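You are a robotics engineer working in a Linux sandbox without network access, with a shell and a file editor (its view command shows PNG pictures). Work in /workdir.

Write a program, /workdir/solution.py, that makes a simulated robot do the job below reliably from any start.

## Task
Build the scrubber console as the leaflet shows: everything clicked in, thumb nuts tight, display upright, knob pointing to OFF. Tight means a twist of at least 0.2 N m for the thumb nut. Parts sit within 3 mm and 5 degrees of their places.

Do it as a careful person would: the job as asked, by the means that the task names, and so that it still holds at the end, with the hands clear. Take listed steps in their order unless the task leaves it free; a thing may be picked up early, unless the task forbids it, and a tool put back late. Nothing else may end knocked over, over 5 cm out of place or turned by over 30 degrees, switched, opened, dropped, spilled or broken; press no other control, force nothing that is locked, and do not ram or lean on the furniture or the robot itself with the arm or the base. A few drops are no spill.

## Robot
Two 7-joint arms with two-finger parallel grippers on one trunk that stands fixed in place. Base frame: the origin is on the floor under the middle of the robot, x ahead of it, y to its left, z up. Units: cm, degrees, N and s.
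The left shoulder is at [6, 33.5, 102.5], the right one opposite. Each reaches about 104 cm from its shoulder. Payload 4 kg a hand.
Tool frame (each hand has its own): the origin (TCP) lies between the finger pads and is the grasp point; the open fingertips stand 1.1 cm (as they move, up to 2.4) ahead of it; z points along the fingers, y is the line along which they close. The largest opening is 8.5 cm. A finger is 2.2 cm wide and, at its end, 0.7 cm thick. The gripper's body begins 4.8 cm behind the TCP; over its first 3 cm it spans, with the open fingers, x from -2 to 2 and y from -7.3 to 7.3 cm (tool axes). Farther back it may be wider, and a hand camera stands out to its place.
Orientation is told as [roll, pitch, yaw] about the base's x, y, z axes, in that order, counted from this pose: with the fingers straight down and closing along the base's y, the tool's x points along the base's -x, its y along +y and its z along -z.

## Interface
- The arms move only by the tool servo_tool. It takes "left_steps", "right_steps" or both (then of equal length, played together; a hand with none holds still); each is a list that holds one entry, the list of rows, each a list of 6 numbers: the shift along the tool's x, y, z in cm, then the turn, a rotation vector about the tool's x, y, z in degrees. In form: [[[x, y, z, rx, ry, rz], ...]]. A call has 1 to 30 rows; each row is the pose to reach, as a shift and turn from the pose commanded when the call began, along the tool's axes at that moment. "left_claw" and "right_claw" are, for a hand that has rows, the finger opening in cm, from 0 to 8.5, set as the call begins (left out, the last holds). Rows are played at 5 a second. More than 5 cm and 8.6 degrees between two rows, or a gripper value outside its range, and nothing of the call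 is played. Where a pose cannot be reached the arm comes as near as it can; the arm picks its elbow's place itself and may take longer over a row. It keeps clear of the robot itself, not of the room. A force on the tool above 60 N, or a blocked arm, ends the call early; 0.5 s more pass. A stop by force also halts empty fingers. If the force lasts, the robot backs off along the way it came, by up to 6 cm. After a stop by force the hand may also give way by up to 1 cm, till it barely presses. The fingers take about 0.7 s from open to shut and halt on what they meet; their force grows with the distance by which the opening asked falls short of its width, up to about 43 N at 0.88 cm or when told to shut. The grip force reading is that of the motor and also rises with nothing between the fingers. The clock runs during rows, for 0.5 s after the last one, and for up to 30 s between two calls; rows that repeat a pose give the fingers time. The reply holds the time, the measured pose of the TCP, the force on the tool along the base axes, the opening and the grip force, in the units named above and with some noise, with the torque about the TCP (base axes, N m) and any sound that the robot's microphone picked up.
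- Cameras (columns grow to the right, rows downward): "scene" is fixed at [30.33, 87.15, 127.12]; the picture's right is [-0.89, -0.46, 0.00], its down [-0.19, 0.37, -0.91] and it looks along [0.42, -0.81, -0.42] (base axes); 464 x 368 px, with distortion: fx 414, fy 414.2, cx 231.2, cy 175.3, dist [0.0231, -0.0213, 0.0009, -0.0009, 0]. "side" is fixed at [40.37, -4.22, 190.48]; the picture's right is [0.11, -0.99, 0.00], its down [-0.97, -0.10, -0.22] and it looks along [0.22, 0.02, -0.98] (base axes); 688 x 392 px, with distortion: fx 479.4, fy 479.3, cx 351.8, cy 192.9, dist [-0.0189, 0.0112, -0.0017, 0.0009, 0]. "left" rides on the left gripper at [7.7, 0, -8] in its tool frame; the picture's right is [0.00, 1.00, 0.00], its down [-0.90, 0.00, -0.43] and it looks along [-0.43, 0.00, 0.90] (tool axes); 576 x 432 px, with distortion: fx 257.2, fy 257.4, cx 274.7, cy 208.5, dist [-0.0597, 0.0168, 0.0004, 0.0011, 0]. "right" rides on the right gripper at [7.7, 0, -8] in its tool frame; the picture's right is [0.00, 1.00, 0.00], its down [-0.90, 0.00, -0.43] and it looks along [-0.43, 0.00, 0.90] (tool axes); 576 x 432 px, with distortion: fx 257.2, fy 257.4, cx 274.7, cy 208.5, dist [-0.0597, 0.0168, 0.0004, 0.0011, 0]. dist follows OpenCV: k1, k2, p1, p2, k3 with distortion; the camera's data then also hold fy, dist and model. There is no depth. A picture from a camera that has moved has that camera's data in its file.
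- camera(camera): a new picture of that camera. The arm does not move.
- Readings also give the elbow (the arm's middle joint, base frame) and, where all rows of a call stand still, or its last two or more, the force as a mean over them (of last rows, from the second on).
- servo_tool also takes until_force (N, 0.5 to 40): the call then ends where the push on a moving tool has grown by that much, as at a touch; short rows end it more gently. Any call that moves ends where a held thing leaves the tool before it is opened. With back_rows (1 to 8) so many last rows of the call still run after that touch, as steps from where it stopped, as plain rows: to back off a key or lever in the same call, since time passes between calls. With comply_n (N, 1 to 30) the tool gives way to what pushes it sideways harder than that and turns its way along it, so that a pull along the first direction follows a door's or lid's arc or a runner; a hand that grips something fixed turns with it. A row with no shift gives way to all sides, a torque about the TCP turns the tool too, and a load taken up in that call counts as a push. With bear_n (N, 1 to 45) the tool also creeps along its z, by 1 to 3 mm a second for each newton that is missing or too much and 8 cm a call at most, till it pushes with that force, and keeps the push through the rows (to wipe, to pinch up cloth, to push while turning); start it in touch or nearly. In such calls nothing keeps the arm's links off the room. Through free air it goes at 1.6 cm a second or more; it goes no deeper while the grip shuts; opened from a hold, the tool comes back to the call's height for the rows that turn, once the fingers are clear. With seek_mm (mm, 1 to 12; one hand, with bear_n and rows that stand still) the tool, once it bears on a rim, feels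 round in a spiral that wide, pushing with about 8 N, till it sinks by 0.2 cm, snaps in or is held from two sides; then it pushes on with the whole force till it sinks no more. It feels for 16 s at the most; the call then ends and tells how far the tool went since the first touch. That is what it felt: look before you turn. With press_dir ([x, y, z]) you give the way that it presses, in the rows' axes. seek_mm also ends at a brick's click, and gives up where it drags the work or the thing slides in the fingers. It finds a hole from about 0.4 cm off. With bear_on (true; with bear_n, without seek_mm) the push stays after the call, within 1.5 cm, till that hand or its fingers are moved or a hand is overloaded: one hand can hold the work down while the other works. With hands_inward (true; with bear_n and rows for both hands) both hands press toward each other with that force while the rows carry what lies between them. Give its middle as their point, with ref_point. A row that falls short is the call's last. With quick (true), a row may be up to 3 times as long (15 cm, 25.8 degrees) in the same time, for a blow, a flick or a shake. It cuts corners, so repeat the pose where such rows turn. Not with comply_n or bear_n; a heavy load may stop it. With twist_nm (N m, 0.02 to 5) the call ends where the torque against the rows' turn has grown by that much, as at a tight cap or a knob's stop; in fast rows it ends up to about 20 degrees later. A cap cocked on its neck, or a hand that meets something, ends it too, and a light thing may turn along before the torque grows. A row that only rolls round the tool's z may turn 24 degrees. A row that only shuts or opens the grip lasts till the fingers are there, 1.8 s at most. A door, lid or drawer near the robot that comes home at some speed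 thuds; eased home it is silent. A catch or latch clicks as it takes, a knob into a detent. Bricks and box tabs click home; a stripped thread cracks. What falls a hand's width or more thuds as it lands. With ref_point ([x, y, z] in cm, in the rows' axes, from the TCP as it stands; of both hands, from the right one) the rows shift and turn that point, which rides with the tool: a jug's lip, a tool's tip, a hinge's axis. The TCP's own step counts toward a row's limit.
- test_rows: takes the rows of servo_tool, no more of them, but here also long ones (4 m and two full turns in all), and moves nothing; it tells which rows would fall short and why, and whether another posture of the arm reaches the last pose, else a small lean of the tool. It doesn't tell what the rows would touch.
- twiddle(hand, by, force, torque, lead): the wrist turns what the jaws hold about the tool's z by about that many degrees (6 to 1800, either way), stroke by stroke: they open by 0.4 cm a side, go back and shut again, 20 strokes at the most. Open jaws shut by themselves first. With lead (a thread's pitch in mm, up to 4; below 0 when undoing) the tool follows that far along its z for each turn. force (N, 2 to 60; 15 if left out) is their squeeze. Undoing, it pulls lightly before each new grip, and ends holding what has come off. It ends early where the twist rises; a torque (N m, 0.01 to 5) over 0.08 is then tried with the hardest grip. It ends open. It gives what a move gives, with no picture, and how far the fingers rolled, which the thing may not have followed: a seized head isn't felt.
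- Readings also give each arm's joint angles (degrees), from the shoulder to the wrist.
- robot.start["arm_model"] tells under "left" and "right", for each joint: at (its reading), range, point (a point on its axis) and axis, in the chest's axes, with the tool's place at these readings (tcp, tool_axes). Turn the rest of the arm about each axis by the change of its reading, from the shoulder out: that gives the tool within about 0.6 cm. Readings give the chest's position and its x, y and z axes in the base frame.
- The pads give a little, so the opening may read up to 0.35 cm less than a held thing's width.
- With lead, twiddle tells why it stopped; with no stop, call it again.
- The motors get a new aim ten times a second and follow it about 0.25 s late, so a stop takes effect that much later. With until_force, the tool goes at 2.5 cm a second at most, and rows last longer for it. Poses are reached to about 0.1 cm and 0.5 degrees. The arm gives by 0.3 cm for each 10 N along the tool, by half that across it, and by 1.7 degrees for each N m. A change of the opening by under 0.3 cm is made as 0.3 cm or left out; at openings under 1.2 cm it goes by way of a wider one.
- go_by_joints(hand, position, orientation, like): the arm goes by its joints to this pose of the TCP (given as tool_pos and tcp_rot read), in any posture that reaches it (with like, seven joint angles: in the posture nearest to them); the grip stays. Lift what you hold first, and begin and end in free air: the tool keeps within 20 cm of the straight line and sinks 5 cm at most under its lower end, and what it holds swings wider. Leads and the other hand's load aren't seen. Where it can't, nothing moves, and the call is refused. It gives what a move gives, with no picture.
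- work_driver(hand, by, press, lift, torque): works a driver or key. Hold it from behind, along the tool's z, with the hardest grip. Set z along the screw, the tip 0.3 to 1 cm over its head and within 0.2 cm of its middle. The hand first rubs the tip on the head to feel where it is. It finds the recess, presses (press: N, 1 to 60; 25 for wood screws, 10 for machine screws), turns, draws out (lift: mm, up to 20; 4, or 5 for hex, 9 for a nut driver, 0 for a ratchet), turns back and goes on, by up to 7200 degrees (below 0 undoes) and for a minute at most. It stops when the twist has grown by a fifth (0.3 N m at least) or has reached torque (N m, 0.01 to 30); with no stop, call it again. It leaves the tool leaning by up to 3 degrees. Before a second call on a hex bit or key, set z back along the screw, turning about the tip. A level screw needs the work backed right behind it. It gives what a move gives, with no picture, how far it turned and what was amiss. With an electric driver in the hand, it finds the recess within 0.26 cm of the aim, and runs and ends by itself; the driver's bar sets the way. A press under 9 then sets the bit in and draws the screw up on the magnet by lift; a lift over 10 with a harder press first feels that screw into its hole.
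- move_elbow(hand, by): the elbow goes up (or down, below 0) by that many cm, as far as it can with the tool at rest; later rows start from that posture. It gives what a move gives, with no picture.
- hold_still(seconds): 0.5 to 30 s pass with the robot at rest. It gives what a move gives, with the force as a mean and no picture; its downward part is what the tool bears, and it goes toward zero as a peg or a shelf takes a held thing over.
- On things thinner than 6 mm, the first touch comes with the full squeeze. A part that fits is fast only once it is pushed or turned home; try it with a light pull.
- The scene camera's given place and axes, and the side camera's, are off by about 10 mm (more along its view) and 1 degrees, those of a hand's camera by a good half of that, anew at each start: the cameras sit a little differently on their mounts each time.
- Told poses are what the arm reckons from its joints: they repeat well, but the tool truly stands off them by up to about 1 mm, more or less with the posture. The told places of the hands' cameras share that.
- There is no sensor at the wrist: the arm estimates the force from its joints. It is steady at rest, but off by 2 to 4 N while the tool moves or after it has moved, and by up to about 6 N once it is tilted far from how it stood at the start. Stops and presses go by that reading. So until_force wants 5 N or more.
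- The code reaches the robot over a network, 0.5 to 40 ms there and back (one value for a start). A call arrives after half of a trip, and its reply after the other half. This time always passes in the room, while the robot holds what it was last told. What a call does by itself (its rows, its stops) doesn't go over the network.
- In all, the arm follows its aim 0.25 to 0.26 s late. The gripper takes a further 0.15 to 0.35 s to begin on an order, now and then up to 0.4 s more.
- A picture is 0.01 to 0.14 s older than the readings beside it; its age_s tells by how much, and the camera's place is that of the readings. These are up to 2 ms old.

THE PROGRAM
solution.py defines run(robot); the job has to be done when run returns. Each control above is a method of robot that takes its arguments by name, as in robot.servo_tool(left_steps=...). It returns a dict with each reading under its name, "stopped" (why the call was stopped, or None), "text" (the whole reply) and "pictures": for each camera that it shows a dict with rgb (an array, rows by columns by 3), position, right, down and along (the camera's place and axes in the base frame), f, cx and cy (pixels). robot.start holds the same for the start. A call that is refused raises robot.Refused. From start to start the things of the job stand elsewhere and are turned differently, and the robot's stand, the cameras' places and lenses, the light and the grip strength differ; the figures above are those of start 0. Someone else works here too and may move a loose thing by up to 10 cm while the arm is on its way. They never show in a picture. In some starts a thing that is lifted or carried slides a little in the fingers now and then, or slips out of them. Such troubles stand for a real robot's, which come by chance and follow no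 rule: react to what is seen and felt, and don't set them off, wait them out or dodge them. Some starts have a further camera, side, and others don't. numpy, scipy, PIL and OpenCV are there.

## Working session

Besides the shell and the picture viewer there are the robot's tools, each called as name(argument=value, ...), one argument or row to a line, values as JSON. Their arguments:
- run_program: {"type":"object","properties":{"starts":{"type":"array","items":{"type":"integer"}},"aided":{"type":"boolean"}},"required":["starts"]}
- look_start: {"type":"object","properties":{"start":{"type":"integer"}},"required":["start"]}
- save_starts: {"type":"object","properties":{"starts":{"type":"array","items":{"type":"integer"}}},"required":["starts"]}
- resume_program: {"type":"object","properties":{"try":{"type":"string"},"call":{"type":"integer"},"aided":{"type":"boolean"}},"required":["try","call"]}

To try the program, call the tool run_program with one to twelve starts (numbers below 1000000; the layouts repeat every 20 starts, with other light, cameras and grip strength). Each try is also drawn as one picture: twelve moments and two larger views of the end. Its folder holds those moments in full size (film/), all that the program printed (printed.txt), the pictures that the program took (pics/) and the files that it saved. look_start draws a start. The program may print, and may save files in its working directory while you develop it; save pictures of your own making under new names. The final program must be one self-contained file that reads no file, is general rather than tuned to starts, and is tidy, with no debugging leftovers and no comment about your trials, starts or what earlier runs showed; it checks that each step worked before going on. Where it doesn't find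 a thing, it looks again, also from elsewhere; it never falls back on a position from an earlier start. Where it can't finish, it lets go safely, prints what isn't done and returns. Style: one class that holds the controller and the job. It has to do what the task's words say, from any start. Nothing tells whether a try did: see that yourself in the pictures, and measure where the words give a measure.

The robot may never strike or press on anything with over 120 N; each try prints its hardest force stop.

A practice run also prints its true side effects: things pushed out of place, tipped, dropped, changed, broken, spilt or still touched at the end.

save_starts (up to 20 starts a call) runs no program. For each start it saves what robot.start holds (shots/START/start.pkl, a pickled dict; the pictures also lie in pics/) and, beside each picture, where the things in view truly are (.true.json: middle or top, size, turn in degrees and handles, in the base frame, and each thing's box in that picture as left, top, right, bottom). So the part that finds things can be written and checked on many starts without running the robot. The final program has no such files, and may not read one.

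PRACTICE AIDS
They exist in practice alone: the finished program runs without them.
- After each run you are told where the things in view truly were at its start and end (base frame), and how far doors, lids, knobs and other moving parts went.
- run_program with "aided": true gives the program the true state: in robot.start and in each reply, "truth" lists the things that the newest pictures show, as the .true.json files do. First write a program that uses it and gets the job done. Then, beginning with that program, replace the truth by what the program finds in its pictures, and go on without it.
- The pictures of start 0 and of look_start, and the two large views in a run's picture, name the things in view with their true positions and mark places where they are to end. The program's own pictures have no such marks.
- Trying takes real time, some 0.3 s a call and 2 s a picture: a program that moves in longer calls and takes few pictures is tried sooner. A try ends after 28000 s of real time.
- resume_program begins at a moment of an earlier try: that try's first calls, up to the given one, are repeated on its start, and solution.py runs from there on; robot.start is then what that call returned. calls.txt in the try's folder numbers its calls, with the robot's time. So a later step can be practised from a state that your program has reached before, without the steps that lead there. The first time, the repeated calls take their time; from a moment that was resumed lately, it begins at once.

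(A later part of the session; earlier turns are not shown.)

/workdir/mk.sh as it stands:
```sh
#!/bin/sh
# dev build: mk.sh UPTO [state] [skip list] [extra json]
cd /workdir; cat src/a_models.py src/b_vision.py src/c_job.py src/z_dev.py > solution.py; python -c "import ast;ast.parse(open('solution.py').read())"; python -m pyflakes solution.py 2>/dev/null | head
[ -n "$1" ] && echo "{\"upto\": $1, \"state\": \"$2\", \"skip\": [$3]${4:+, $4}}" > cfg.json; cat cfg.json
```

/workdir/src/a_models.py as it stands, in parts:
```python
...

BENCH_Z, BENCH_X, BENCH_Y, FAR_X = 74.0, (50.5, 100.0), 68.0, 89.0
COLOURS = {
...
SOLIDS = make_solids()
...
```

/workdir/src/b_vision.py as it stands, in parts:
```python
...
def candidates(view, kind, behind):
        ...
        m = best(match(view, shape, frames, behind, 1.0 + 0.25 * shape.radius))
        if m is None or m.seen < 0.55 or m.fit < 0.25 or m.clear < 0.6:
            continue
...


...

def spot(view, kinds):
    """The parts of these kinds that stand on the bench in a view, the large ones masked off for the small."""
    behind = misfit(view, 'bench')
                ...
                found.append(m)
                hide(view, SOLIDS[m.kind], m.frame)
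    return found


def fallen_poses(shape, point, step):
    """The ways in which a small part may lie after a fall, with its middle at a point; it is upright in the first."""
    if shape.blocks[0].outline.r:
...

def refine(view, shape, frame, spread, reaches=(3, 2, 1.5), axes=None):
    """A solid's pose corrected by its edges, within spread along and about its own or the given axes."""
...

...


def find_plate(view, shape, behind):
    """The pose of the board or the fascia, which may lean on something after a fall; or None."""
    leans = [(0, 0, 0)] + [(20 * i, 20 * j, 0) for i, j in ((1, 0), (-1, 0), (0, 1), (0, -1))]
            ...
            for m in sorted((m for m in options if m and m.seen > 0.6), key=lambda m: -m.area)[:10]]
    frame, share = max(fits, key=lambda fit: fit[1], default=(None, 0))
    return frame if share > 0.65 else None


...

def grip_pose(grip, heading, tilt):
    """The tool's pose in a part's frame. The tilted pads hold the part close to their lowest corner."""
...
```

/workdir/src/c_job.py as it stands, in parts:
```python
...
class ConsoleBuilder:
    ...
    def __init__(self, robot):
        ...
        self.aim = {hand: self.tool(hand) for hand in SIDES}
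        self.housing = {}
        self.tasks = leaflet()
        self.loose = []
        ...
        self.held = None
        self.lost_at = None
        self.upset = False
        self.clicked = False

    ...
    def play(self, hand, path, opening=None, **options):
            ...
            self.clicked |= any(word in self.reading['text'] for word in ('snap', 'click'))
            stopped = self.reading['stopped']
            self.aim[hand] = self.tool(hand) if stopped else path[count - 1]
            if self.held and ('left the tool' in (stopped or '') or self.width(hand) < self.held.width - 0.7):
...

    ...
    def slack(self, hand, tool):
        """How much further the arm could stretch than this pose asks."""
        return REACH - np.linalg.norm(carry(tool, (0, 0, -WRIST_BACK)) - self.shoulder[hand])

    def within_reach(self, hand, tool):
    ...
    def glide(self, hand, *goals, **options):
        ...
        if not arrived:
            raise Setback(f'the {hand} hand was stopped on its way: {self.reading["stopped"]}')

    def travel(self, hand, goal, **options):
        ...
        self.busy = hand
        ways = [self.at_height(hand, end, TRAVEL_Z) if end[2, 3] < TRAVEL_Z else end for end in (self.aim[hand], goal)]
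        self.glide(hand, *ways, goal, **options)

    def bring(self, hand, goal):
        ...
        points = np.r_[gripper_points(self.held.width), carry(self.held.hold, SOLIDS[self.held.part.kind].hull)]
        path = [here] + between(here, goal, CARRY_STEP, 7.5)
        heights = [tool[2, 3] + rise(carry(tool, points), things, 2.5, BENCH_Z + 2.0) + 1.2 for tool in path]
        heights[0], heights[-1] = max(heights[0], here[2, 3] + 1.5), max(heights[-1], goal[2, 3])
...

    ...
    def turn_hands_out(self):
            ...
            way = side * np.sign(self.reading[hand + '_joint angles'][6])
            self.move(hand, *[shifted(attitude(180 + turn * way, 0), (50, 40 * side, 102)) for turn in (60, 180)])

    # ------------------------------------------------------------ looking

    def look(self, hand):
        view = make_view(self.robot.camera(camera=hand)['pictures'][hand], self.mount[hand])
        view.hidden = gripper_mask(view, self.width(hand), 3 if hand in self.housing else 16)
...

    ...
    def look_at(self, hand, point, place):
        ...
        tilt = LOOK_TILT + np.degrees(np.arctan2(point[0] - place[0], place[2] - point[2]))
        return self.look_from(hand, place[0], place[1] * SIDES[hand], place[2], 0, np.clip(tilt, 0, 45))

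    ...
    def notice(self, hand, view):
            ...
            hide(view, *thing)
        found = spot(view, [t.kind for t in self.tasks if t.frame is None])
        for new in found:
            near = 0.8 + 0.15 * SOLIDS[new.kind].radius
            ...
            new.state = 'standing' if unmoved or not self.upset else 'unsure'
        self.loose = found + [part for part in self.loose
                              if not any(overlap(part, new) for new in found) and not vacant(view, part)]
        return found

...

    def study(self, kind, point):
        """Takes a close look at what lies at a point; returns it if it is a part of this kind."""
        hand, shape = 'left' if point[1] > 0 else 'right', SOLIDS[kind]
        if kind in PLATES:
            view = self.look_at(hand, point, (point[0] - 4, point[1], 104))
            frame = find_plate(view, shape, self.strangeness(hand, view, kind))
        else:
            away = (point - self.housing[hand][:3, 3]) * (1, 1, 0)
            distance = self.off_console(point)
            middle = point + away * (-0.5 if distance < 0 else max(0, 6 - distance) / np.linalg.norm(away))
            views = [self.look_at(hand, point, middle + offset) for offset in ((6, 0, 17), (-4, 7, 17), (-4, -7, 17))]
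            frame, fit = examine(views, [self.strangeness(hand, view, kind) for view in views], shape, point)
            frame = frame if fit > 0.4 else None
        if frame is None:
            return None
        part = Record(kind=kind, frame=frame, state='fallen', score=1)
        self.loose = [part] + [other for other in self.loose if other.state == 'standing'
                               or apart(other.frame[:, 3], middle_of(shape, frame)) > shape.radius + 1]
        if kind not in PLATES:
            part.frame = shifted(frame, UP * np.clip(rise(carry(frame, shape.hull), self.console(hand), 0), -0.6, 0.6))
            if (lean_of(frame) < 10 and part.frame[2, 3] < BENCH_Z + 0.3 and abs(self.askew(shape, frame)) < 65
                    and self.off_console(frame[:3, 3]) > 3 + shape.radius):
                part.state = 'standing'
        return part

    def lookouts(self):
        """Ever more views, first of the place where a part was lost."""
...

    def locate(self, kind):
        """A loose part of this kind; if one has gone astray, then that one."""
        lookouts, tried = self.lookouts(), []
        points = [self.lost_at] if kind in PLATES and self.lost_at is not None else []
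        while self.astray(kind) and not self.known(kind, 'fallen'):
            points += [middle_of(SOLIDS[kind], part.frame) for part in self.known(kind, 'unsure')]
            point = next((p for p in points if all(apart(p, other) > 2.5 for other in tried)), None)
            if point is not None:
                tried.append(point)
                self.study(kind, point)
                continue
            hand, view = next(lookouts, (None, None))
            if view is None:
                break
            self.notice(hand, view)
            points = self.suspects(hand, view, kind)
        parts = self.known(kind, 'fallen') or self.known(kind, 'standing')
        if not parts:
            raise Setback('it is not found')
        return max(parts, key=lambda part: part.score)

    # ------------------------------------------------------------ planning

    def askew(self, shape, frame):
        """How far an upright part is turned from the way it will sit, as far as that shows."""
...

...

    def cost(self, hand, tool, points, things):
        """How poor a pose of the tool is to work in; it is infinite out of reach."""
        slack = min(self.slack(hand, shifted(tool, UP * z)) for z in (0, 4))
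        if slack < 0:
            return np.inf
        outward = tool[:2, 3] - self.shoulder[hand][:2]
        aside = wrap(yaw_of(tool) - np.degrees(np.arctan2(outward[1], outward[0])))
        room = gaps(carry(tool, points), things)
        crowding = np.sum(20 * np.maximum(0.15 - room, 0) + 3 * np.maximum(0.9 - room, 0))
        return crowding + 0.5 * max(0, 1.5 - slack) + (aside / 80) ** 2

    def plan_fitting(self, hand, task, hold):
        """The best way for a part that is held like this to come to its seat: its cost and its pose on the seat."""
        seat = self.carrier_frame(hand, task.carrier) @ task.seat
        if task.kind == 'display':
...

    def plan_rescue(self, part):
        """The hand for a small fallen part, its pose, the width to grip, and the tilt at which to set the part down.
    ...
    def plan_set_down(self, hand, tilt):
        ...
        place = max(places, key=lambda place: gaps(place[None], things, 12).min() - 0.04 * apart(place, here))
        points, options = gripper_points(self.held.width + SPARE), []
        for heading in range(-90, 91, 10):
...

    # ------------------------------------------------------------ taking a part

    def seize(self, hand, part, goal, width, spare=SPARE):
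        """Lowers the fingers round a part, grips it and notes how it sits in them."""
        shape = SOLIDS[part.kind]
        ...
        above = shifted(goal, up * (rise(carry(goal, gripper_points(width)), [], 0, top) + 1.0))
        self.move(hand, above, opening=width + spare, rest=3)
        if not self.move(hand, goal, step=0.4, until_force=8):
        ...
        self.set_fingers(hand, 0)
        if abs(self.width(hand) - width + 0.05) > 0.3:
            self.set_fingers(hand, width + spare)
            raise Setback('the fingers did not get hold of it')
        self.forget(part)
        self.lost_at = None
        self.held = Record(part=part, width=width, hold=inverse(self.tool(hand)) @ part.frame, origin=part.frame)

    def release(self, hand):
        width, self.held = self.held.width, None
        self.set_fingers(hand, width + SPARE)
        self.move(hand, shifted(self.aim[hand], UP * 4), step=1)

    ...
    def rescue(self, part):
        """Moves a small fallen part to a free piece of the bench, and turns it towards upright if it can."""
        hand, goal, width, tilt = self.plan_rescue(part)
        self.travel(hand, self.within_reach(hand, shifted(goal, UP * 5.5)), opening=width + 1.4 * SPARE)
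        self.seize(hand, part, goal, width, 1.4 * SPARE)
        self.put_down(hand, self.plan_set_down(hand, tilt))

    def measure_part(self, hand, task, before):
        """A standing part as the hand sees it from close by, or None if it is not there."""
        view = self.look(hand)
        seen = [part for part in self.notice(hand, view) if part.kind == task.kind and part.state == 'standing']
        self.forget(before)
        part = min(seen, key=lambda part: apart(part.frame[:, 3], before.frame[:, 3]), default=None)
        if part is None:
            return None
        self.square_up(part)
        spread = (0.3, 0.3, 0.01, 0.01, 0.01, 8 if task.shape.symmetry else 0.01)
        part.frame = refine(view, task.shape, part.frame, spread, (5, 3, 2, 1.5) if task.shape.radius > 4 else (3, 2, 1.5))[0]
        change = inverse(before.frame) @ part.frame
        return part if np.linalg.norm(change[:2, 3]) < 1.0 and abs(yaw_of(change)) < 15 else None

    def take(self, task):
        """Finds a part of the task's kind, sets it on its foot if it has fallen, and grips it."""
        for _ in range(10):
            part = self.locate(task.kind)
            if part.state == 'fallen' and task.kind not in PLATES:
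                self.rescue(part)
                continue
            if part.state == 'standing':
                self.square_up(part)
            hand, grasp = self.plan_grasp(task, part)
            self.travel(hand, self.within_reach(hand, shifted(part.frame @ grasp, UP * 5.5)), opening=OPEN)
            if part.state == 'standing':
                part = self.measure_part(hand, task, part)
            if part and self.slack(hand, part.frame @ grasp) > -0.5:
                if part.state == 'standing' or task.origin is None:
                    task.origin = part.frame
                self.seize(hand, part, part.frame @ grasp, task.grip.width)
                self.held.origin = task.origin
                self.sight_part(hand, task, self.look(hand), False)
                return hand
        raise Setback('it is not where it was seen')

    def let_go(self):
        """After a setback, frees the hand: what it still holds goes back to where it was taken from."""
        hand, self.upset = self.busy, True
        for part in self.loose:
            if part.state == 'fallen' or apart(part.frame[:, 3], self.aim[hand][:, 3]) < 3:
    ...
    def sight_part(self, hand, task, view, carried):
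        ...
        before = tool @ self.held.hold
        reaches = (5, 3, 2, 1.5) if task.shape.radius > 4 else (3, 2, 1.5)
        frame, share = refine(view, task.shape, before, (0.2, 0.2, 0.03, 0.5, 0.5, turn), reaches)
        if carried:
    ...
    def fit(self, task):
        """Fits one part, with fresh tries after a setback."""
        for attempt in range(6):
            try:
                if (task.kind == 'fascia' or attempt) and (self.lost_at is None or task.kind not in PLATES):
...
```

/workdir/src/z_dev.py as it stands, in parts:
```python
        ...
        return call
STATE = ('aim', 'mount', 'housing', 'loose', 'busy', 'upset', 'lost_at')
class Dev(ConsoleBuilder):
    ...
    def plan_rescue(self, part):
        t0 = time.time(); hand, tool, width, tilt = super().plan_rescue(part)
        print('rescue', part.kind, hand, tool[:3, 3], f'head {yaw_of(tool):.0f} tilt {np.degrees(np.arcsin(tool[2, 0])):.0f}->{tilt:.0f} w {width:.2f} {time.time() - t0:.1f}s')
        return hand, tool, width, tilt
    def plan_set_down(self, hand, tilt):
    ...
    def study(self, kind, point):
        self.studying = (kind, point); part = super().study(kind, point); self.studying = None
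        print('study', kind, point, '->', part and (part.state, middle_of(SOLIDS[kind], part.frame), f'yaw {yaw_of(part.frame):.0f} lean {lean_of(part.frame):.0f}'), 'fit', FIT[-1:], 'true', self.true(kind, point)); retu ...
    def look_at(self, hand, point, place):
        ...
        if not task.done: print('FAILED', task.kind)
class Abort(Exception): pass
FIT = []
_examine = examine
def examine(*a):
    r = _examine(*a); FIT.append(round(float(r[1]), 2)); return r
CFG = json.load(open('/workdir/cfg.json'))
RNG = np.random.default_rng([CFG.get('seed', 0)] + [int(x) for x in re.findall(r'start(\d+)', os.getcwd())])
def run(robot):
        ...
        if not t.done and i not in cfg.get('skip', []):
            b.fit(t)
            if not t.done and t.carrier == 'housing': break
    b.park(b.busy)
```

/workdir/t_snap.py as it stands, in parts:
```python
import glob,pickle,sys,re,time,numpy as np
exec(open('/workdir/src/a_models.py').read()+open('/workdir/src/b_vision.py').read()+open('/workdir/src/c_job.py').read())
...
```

```bash
cd /workdir; cp -r src src_bak_1300; python - <<'E'
import re
def sub(f, a, b):
    s=open(f).read(); assert s.count(a)==1, (f, a, s.count(a)); open(f,'w').write(s.replace(a,b))
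A,B,C='src/a_models.py','src/b_vision.py','src/c_job.py'
sub(A,"74.0, (50.5, 100.0), 68.0","74.0, (51.3, 100.0), 68.0")
sub(B,"m.fit < 0.25 or m.clear < 0.6:","m.fit < (0.45 if kind == 'relay' else 0.25) or m.clear < 0.65:")
sub(B,'''def spot(view, kinds):
    """The parts of these kinds that stand on the bench in a view, the large ones masked off for the small."""''',
'''def spot(view, kinds, known):
    """The parts of these kinds that stand on the bench in a view.

    The large ones are masked off for the small: where they are found, or else where they were known to be.
    """''')
sub(B,'''                hide(view, SOLIDS[m.kind], m.frame)
    return found
''','''                hide(view, SOLIDS[m.kind], m.frame)
        for part in known:
            if group == [part.kind] and part.kind not in [m.kind for m in found]:
                hide(view, SOLIDS[part.kind], part.frame, 6)
    return found
''')
sub(B,'''def grip_pose(''','''def tilt_of(tool):
    return np.degrees(np.arcsin(tool[2, 0]))


def route(start, goal):
    """The corners of a way between two poses of the tool. A steep tilt changes on the spot, lest the wrist wind up."""
    return [start, *[end @ pose(turn=(0, 25 - tilt_of(end), 0)) for end in (start, goal) if tilt_of(end) > 42], goal]


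def grip_pose(''')
sub(C,'''        self.housing = {}
''','''        self.posture = {}
        self.housing = {}
''')
sub(C,'''        self.lost_at = None
        self.upset = False''','''        self.tried = []
        self.lost_at = None
        self.upset = False''')
sub(C,'''            stopped = self.reading['stopped']
''','''            stopped = self.reading['stopped'] or ('out of reach' if 'out of reach' in self.reading['text'] else None)
''')
sub(C,'''was stopped on its way: {self.reading["stopped"]}')''','''was stopped on its way: {self.reading["stopped"] or "out of reach"}')''')
sub(C,'''        return REACH - np.linalg.norm(carry(tool, (0, 0, -WRIST_BACK)) - self.shoulder[hand])
''','''        reach = REACH - 0.05 * max(0, -tilt_of(tool))
        return reach - np.linalg.norm(carry(tool, (0, 0, -WRIST_BACK)) - self.shoulder[hand])
''')
sub(C,'''        ways = [self.at_height(hand, end, TRAVEL_Z) if end[2, 3] < TRAVEL_Z else end for end in (self.aim[hand], goal)]
        self.glide(hand, *ways, goal, **options)
''','''        if self.reading[hand + '_joint angles'][5] < -20 and tilt_of(self.aim[hand]) < 42:
            self.unwind(hand)
        ways = [self.at_height(hand, way, TRAVEL_Z) if way[2, 3] < TRAVEL_Z else way for way in route(self.aim[hand], goal)]
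        self.glide(hand, *ways, goal, **options)

    def unwind(self, hand):
        """Brings an arm whose wrist has flipped over back to its usual posture."""
        for z in (90, 96, 102):
            self.move(hand, self.at_height(hand, self.aim[hand], z))
        self.reading = self.robot.go_by_joints(hand=hand, **self.posture[hand])
        self.aim[hand] = self.tool(hand)
''')
sub(C,'''        path = [here] + between(here, goal, CARRY_STEP, 7.5)
''','''        corners = route(here, goal)
        path = [here] + [tool for leg in zip(corners, corners[1:]) for tool in between(*leg, CARRY_STEP, 7.5)]
''')
sub(C,'''(50, 40 * side, 102)) for turn in (60, 180)])
''','''(50, 40 * side, 102)) for turn in (60, 180)])
            self.posture[hand] = {name: self.reading[f'{hand}_{key}'] for name, key in
                                  (('position', 'tool_pos'), ('orientation', 'tcp_rot'), ('like', 'joint angles'))}
''')
sub(C,"np.clip(tilt, 0, 45))","np.clip(tilt, 5, 32))")
sub(C,'''        found = spot(view, [t.kind for t in self.tasks if t.frame is None])
''','''        known = [part for part in self.loose if not vacant(view, part)]
        found = spot(view, [t.kind for t in self.tasks if t.frame is None], known)
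''')
sub(C,'''        self.loose = found + [part for part in self.loose
                              if not any(overlap(part, new) for new in found) and not vacant(view, part)]
''','''        self.loose = found + [part for part in known if not any(overlap(part, new) for new in found)]
''')
s=open(C).read()
i,j=s.index("    def study(self"),s.index("    def lookouts(self")
s=s[:i]+'''    def study(self, kind, point):
        """Takes a close look at what lies at a point, as a part of this kind; its score tells how well that fits."""
        hand, shape = 'left' if point[1] > 0 else 'right', SOLIDS[kind]
        if kind in PLATES:
            view = self.look_at(hand, point, (point[0] - 4, point[1], 104))
            frame, share = find_plate(view, shape, self.strangeness(hand, view, kind))
            return Record(kind=kind, frame=frame, state='fallen', score=share - 0.1)
        away = (point - self.housing[hand][:3, 3]) * (1, 1, 0)
        distance = self.off_console(point)
        middle = point + away * (-0.5 if distance < 0 else max(0, 6 - distance) / np.linalg.norm(away))
        views = [self.look_at(hand, point, middle + offset) for offset in ((6, 0, 17), (-4, 7, 17), (-4, -7, 17))]
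        frame, fit = examine(views, [self.strangeness(hand, view, kind) for view in views], shape, point)
        things = self.console(hand) + [(SOLIDS[p.kind], p.frame) for p in self.loose if p.kind in PLATES]
        frame = shifted(frame, UP * np.clip(rise(carry(frame, shape.hull), things, 0), -0.6, 0.6))
        free = gaps(carry(frame, shape.corners), things, 2).min() > 1.5 and frame[2, 3] < BENCH_Z + 0.3
        standing = free and lean_of(frame) < 10 and abs(self.askew(shape, frame)) < 65
        return Record(kind=kind, frame=frame, state='standing' if standing else 'fallen', score=fit)

    def accept(self, part):
        """Notes a part that was studied, in place of what was unsure there."""
        middle, near = middle_of(SOLIDS[part.kind], part.frame), SOLIDS[part.kind].radius + 1
        self.loose = [part] + [other for other in self.loose
                               if other.state == 'standing' or apart(other.frame[:, 3], middle) > near]

'''+s[j:]
i,j=s.index("    def locate(self"),s.index("    # ------------------------------------------------------------ planning")
s=s[:i]+'''    def locate(self, kind):
        """A loose part of this kind; if one has gone astray, then that one. A poor likeness is the last resort."""
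        lookouts, studied, likenesses = self.lookouts(), [], []
        points = [self.lost_at] if kind in PLATES and self.lost_at is not None else []
        while self.astray(kind) and not self.known(kind, 'fallen'):
            points += [middle_of(SOLIDS[kind], part.frame) for part in self.known(kind, 'unsure')]
            point = next((p for p in points if all(apart(p, other) > 2.5 for other in studied)), None)
            if point is not None:
                studied.append(point)
                likenesses.append(self.study(kind, point))
                if likenesses[-1].score > 0.55:
                    self.accept(likenesses.pop())
                continue
            hand, view = next(lookouts, (None, None))
            if view is None:
                break
            self.notice(hand, view)
            points = self.suspects(hand, view, kind)
        parts = self.known(kind, 'fallen') or self.known(kind, 'standing') or [p for p in likenesses if p.score > 0.35]
        if not parts:
            raise Setback('it is not found')
        return max(parts, key=lambda part: part.score)

'''+s[j:]
i,j=s.index("    def cost(self"),s.index("    def plan_fitting(self")
s=s[:i]+'''    def cost(self, hand, tool, points, things):
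        """How poor a pose of the tool is to work in; it is infinite out of reach. What was tried before is poorer."""
        slack = min(self.slack(hand, shifted(tool, UP * z)) for z in (0, 4))
        if not 0 < slack < 43:
            return np.inf
        outward = tool[:2, 3] - self.shoulder[hand][:2]
        aside = wrap(yaw_of(tool) - np.degrees(np.arctan2(outward[1], outward[0])))
        across = max(0, -SIDES[hand] * tool[1, 3] - 20)
        room = gaps(carry(tool, points), things)
        crowding = np.sum(20 * np.maximum(0.15 - room, 0) + 3 * np.maximum(0.9 - room, 0))
        repeats = sum(apart(tool[:, 3], old[:, 3]) < 1.5 and np.trace(tool[:3, :3].T @ old[:3, :3]) > 2.9 for old in self.tried)
        return crowding + 0.5 * max(0, 1.5 - slack) + (aside / 80) ** 2 + (across / 6) ** 2 + 2 * repeats

'''+s[j:]
i,j=s.index("    def plan_rescue(self"),s.index("    # ------------------------------------------------------------ taking a part")
s=s[:i]+'''    def pinches(self, part):
        """The ways to pinch a small part however it lies: by its faces, or askew to them so that it will swing round."""
        shape, turned = SOLIDS[part.kind], part.frame[:3, :3]
        sides = [pose(turn=(0, 0, spin))[:3, 0] for spin in range(0, 360, 15 if shape.blocks[0].outline.r else 90)]
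        found = []
        for skew, axis in product((0, -20, 20, -40, 40), sorted(sides + [UP, -UP], key=lambda axis: abs(turned[2] @ axis))):
            x, y, z = turned @ axis
            heading = wrap(np.degrees(np.arctan2(x, -y)) + skew)
            extent = np.ptp(shape.corners @ turned.T @ attitude(heading, 0)[:3, 1])
            if abs(z) < 0.35 and abs(heading) < 110 and extent < OPEN - 2 and all(abs(heading - p.heading) > 10 for p in found):
                found.append(Record(heading=heading, width=np.ptp(shape.corners @ axis), opening=extent + 1.4 * SPARE,
                                    middle=carry(part.frame, (0, 0, shape.size[2] / 2 if axis[2] else shape.waist)),
                                    square=not skew and not axis[2], cost=10 * abs(z) + abs(skew) / 15))
        return found

    def plan_rescue(self, part):
        """The hand for a small fallen part, its pose, the pinch, and the tilt at which to set the part down.

        Where there is room, that tilt turns the part by up to a quarter towards upright.
        """
        depth, options = np.ptp(carry(part.frame, SOLIDS[part.kind].corners)[:, 2]), []
        for hand, pinch in product(SIDES, self.pinches(part)):
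            forward, _, down = part.frame[:3, 2] @ attitude(pinch.heading, 0)[:3, :3]
            lean, tip = np.degrees(np.arctan2(forward, -down)), fingertip(pinch.width)
            points, things = gripper_points(pinch.opening), self.obstacles(hand, but=part)
            for tilt, offset in product(TILTS, (-0.7, 0, 0.7)):
                tool = shifted(attitude(pinch.heading, tilt), pinch.middle) @ pose((offset, 0, 0.7 - tip))
                if self.slack(hand, tool) < 0:
                    continue
                tool = shifted(tool, UP * max(0, rise(carry(tool, points), things, 0.15) + 0.3))
                x, _, z = carry(inverse(tool), pinch.middle)
                bite = min(tip - z, 1.1 - abs(x))
                if bite > -0.25 * depth:
                    turn = np.clip(lean, -90, 90) if abs(lean) < 170 else 90 * np.sign(15 - tilt)
                    rights = pinch.square and TILTS[0] - 5 <= tilt + turn <= TILTS[-1] + 5
                    cost = self.cost(hand, tool, points, things) + pinch.cost + 10 * max(0, 0.4 - bite) ** 2
                    cost += 5 * (not rights) + abs(offset) + ((tilt - 15) / 45) ** 2 + 0.5 * (hand != self.busy)
                    options.append((cost, hand, tool, pinch, tilt + turn * rights))
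        return self.cheapest(options)

    def plan_set_down(self, hand, tilt):
        """A pose on another, free piece of the bench for the held part, with the tool at this tilt.

        A part that still lies on its side is laid across the arm, the way it is best picked up to be righted.
        """
        shape, things, here = SOLIDS[self.held.part.kind], self.obstacles(hand), self.aim[hand][:3, 3]
        places = [np.array([x, y * SIDES[hand], BENCH_Z]) for x, y in product(range(56, 69, 3), range(0, 58, 3))]
        places = [(0.04 * apart(place, here) - gaps(place[None], things, 9).min(), place) for place in places
                  if apart(place, self.shoulder[hand]) < 61 and apart(place, here) > 5]
        points, options = gripper_points(self.held.width + SPARE), []
        for (crowding, place), heading in product(sorted(places, key=lambda option: option[0])[:8], range(-90, 91, 10)):
            tool = attitude(heading, tilt)
            tool = shifted(tool, place - middle_of(shape, tool @ self.held.hold))
            tool = shifted(tool, UP * rise(carry(tool, np.r_[points, carry(self.held.hold, shape.hull)]), [], 0))
            frame, outward = tool @ self.held.hold, (place - self.shoulder[hand])[:2]
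            askew = self.askew(shape, frame) if lean_of(frame) < 30 else 1.5 * frame[:2, 2] @ outward
            options.append((crowding + self.cost(hand, tool, points, things) + (askew / 40) ** 2, frame))
        return self.cheapest(options)[0]

'''+s[j:]
open(C,'w').write(s)
sub(C,'''    def seize(self, hand, part, goal, width, spare=SPARE):
        """Lowers the fingers round a part, grips it and notes how it sits in them."""''','''    def seize(self, hand, part, goal, width, opening):
        """Lowers the fingers round a part of this width, grips it and notes how it sits in them."""''')
sub(C,"opening=width + spare, rest=3)","opening=opening, rest=3)")
sub(C,'''        if abs(self.width(hand) - width + 0.05) > 0.3:
            self.set_fingers(hand, width + spare)
''','''        if not width - 0.35 < self.width(hand) < opening - SPARE + 0.25:
            self.set_fingers(hand, opening)
''')
sub(C,'''        self.held = Record(part=part, width=width, hold''','''        self.held = Record(part=part, width=width, opening=opening, hold''')
sub(C,'''        width, self.held = self.held.width, None
        self.set_fingers(hand, width + SPARE)
''','''        opening, self.held = self.held.opening, None
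        self.set_fingers(hand, opening)
''')
sub(C,"gripper_points(self.held.width + SPARE), []","gripper_points(self.held.opening), []")
sub(C,'''        hand, goal, width, tilt = self.plan_rescue(part)
        self.travel(hand, self.within_reach(hand, shifted(goal, UP * 5.5)), opening=width + 1.4 * SPARE)
        self.seize(hand, part, goal, width, 1.4 * SPARE)
''','''        hand, goal, pinch, tilt = self.plan_rescue(part)
        self.tried.append(goal)
        self.travel(hand, self.within_reach(hand, shifted(goal, UP * 5.5)), opening=pinch.opening)
        self.seize(hand, part, goal, pinch.width, pinch.opening)
''')
sub(C,'''        for _ in range(10):
            part = self.locate(task.kind)
            if part.state == 'fallen' and task.kind not in PLATES:
                self.rescue(part)
                continue
''','''        missed = None
        for _ in range(10):
            part = self.locate(task.kind)
            elusive = missed is not None and apart(missed, part.frame[:, 3]) < 1
            if (part.state == 'fallen' or elusive) and task.kind not in PLATES:
                self.rescue(part)
                continue
''')
sub(C,'''            self.travel(hand, self.within_reach(hand, shifted(part.frame @ grasp, UP * 5.5)), opening=OPEN)
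            if part.state == 'standing':
                part = self.measure_part(hand, task, part)
''','''            self.tried.append(part.frame @ grasp)
            self.travel(hand, self.within_reach(hand, shifted(part.frame @ grasp, UP * 5.5)), opening=OPEN)
            if part.state == 'standing':
                missed, part = part.frame[:, 3], self.measure_part(hand, task, part)
''')
sub(C,"part.frame @ grasp, task.grip.width)","part.frame @ grasp, task.grip.width, task.grip.width + SPARE)")
sub(C,'''        for attempt in range(6):
''','''        self.tried = []
        for attempt in range(6):
''')
sub(B,'''"""The pose of the board or the fascia, which may lean on something after a fall; or None."""''','''"""The pose of the board or the fascia, which may lean on something after a fall, and how well that fits."""''')
sub(B,'''    frame, share = max(fits, key=lambda fit: fit[1], default=(None, 0))
    return frame if share > 0.65 else None
''','''    return max(fits, key=lambda fit: fit[1], default=(None, 0))
''')
D='src/z_dev.py'
sub(D,"hand, tool, width, tilt = super().plan_rescue(part)","hand, tool, pinch, tilt = super().plan_rescue(part)")
sub(D,"w {width:.2f} {time.time() - t0:.1f}s')\n        return hand, tool, width, tilt","w {pinch.width:.2f}/{pinch.opening:.2f} pc {pinch.cost:.1f} {time.time() - t0:.1f}s')\n        return hand, tool, pinch, tilt")
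sub(D,"part and (part.state, middle_of(SOLIDS[kind], part.frame), f'yaw {yaw_of(part.frame):.0f} lean {lean_of(part.frame):.0f}'), 'fit', FIT[-1:],","part.frame is not None and (part.state, middle_of(SOLIDS[kind], part.frame), f'yaw {yaw_of(part.frame):.0f} lean {lean_of(part.frame):.0f}'), 'fit', [round(float(part.score), 2)],")
sub(D,'''FIT = []
_examine = examine
def examine(*a):
    r = _examine(*a); FIT.append(round(float(r[1]), 2)); return r
''','')
sub(D,"STATE = ('aim', 'mount',","STATE = ('aim', 'posture', 'mount',")
sub(D,'''    def look(self, hand):
''','''    def unwind(self, hand):
        print('UNWIND', hand, self.reading[hand + '_joint angles']); super().unwind(hand)
    def look(self, hand):
        if self.reading['clock'] > CFG.get('cap', 2400): raise Timeout()
''')
sub(D,"class Abort(Exception): pass","class Abort(Exception): pass\nclass Timeout(Exception): pass")
sub(D,'''            b.fit(t)
''','''            try: b.fit(t)
            except Timeout: print('TIMEOUT'); break
''')
sub(D,'''    b.park(b.busy)''','''    if b.held: b.release(b.busy)
    b.park(b.busy)''')
E
grep -n "def locate" -A26 src/c_job.py | tail -8
```

```text
353-        if not parts:
354-            raise Setback('it is not found')
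355-        return max(parts, key=lambda part: part.score)
356-
357-    # ------------------------------------------------------------ planning
358-
359-    def askew(self, shape, frame):
360-        """How far an upright part is turned from the way it will sit, as far as that shows."""
```

```bash
cd /workdir; cat > ed.py <<'E'
A,B,C,D='src/a_models.py','src/b_vision.py','src/c_job.py','src/z_dev.py'
def sub(f, a, b):
    s=open(f).read(); assert s.count(a)==1, (f, a, s.count(a)); open(f,'w').write(s.replace(a,b))
def span(f, a, b, new):
    s=open(f).read(); i=s.index(a); j=s.index(b,i); open(f,'w').write(s[:i]+new+s[j:])
E
python - <<'E'
from ed import *
span(C,"    def measure_part(self","    def let_go(self",'''    def measure_part(self, hand, task, before):
        """A standing part as the hand sees it from close by, or None if it is not there."""
        view = self.look(hand)
        seen = [part for part in self.notice(hand, view) if part.kind == task.kind and part.state == 'standing']
        self.forget(before)
        part = next((part for part in seen if apart(part.frame[:, 3], before.frame[:, 3]) < 1.0), None)
        if part:
            self.square_up(part)
            spread = (0.3, 0.3, 0.01, 0.01, 0.01, 8 if task.shape.symmetry else 0.01)
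            part.frame = refine(view, task.shape, part.frame, spread, edge_reaches(task.shape))[0]
        return part

    def take(self, task):
        """Finds a part of the task's kind, sets it on its foot if it has fallen, and grips it."""
        missed = []
        for _ in range(10):
            part = self.locate(task.kind)
            elusive = any(apart(place, part.frame[:, 3]) < 0.8 for place in missed)
            if (part.state == 'fallen' or elusive) and task.kind not in PLATES:
                self.rescue(part)
                continue
            if part.state == 'standing':
                self.square_up(part)
            hand, grasp = self.plan_grasp(task, part)
            expected = part.frame
            self.travel(hand, self.within_reach(hand, shifted(expected @ grasp, UP * 5.5)), opening=OPEN)
            if part.state == 'standing':
                part = self.measure_part(hand, task, part)
            if part is None:
                missed.append(expected[:, 3])
            elif abs(yaw_of(inverse(expected) @ part.frame)) < 15 and self.slack(hand, part.frame @ grasp) > -0.5:
                if part.state == 'standing' or task.origin is None:
                    task.origin = part.frame
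                self.tried.append(part.frame @ grasp)
                self.seize(hand, part, part.frame @ grasp, task.grip.width, task.grip.width + SPARE)
                self.held.origin = task.origin
                self.sight_part(hand, task, self.look(hand), False)
                return hand
        raise Setback('it is not where it was seen')

''')
sub(C,'''        reaches = (5, 3, 2, 1.5) if task.shape.radius > 4 else (3, 2, 1.5)
''','''        reaches = edge_reaches(task.shape)
''')
sub(B,'''def refine(view''','''def edge_reaches(shape):
    """How many pixels away to look for a solid's edges, round by round."""
    return (5, 3, 2, 1.5) if shape.radius > 4 else (3, 2, 1.5)


def refine(view''')
E
cat > t_res.py <<'E'
from t_snap import *
st=pickle.load(open('runs/020_start1/state_380.pkl','rb'))
b=ConsoleBuilder.__new__(ConsoleBuilder); b.tasks=leaflet(); b.housing=st['housing']; b.loose=[]; b.shoulder=st['shoulder']; b.busy='left'; b.tried=[]
rng=np.random.default_rng(int(sys.argv[1])); H=b.housing['left']
def setup(n):
    for i,t in enumerate(b.tasks):
        t.frame=None
        if i<n: t.frame=inverse(H)@b.carrier_frame('left',t.carrier)@t.seat
bad=0
for k in range(int(sys.argv[2])):
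    i=rng.choice([1,3,7,9,12,15,16]); setup(i); t=b.tasks[i]; sh=t.shape
    leans={1:[0,90,90,180],3:[0,90,90,180],7:[0,38,180],9:[90,90,180],12:[72,90,180],15:[0,90,180],16:[72,72,180]}[i]
    while True:
        p=carry(H,(rng.uniform(-18,18),rng.uniform(-13,10),0)); lean=rng.choice(leans)
        F=pose(p,(0,0,rng.uniform(0,360)))@pose(turn=(lean,0,0))@pose((0,0,-sh.size[2]/2),(0,0,rng.choice([0,90])))
        pts=carry(F,sh.hull); con=b.console('left'); r=rise(pts,con,0); F=shifted(F,UP*r)
        mid=middle_of(sh,F); sup=rise(mid[None]*(1,1,0),con,0); low=carry(F,sh.hull)[:,2].min()
        if abs(sup-low)<0.35 and not (i>6 and b.off_console(mid)<0 and low<80): break
    part=Record(kind=t.kind,frame=F,state='fallen',score=1); t0=time.time()
    try:
        hand,tool,pinch,tilt=b.plan_rescue(part); x,_,z=carry(inverse(tool),pinch.middle); bite=min(fingertip(pinch.width)-z,1.1-abs(x))
        s=f'{hand[0]} head {yaw_of(tool):.0f} tilt {tilt_of(tool):.0f}->{tilt:.0f} bite {bite:.2f} pc {pinch.cost:.1f}'
        if bite>0.05 and len(sys.argv)<4: continue
    except Setback: s='NONE'; bad+=1
    print(t.kind,lean,carry(inverse(H),mid).round(1),f'axis {np.degrees(np.arctan2(F[1,2],F[0,2])):.0f}',s,f'{time.time()-t0:.1f}s')
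print('bad',bad)
E
(timeout 560 python t_res.py 1 70 > /tmp/r1.txt &  timeout 560 python t_res.py 2 70 > /tmp/r2.txt; wait); cat /tmp/r1.txt /tmp/r2.txt
```

```text
purple lens 90 [-8.  -9.3  1.9] axis 96 l head 6 tilt 60->60 bite -0.22 pc 0.0 2.8s
white button 90 [15.   2.9  2.2] axis 90 NONE 1.3s
purple lens 90 [-7.7  1.   7.6] axis -149 l head 31 tilt 60->-30 bite 0.02 pc 0.0 2.9s
yellow fuse 180 [ 3.6 -0.8  4.4] axis 119 l head -61 tilt 60->-30 bite -0.09 pc 0.0 2.7s
yellow fuse 0 [10.6 -5.7  3.7] axis 0 NONE 1.4s
bad 2
white button 90 [3.2 1.4 7.9] axis -129 r head 51 tilt 60->-30 bite 0.01 pc 0.0 4.0s
yellow fuse 90 [-11.1  -2.1   2.3] axis -25 NONE 1.1s
knob 0 [14.1  9.   3.4] axis 0 NONE 1.3s
purple lens 90 [3.5 9.7 1.9] axis -103 NONE 0.6s
relay 90 [5.7 7.3 2.6] axis 135 l head -65 tilt 40->40 bite -0.67 pc 1.3 0.5s
relay 90 [14.1  7.6  3.9] axis -118 l head -48 tilt 40->40 bite -0.06 pc 1.3 0.7s
bad 3
```

```bash
cd /workdir; python - <<'E'
from ed import *
sub(D,"RNG = np","CFG.update(CFG.get('per', {}).get((re.findall(r'start(\\d+)', os.getcwd()) + [''])[0], {}))\nRNG = np")
E
./mk.sh 17 "" "" '"cap":1700,"per":{"20":{"tighten":0,"drops":[1,4,7,9,12,16],"where":[0.3,0.9]},"21":{"tighten":0,"drops":[2,3,8,10,13,15],"where":[0.3,0.9]},"22":{"tighten":0,"drops":[0,5,7,9,14,16],"where":[0.3,0.9]},"23":{"tighten":0,"drops":[1,3,6,10,12,15],"where":[0.3,0.9]},"24":{"tighten":0,"drops":[2,4,8,9,13,16],"where":[0.3,0.9]},"25":{"tighten":0,"drops":[0,5,6,10,11,14],"where":[0.3,0.9]}}'
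```

```text
{"upto": 17, "state": "", "skip": [], "cap":1700,"per":{"20":{"tighten":0,"drops":[1,4,7,9,12,16],"where":[0.3,0.9]},"21":{"tighten":0,"drops":[2,3,8,10,13,15],"where":[0.3,0.9]},"22":{"tighten":0,"drops":[0,5,7,9,14,16],"where":[0.3,0.9]},"23":{"tighten":0,"drops":[1,3,6,10,12,15],"where":[0.3,0.9]},"24":{"tighten":0,"drops":[2,4,8,9,13,16],"where":[0.3,0.9]},"25":{"tighten":0,"drops":[0,5,6,10,11,14],"where":[0.3,0.9]}}}
```

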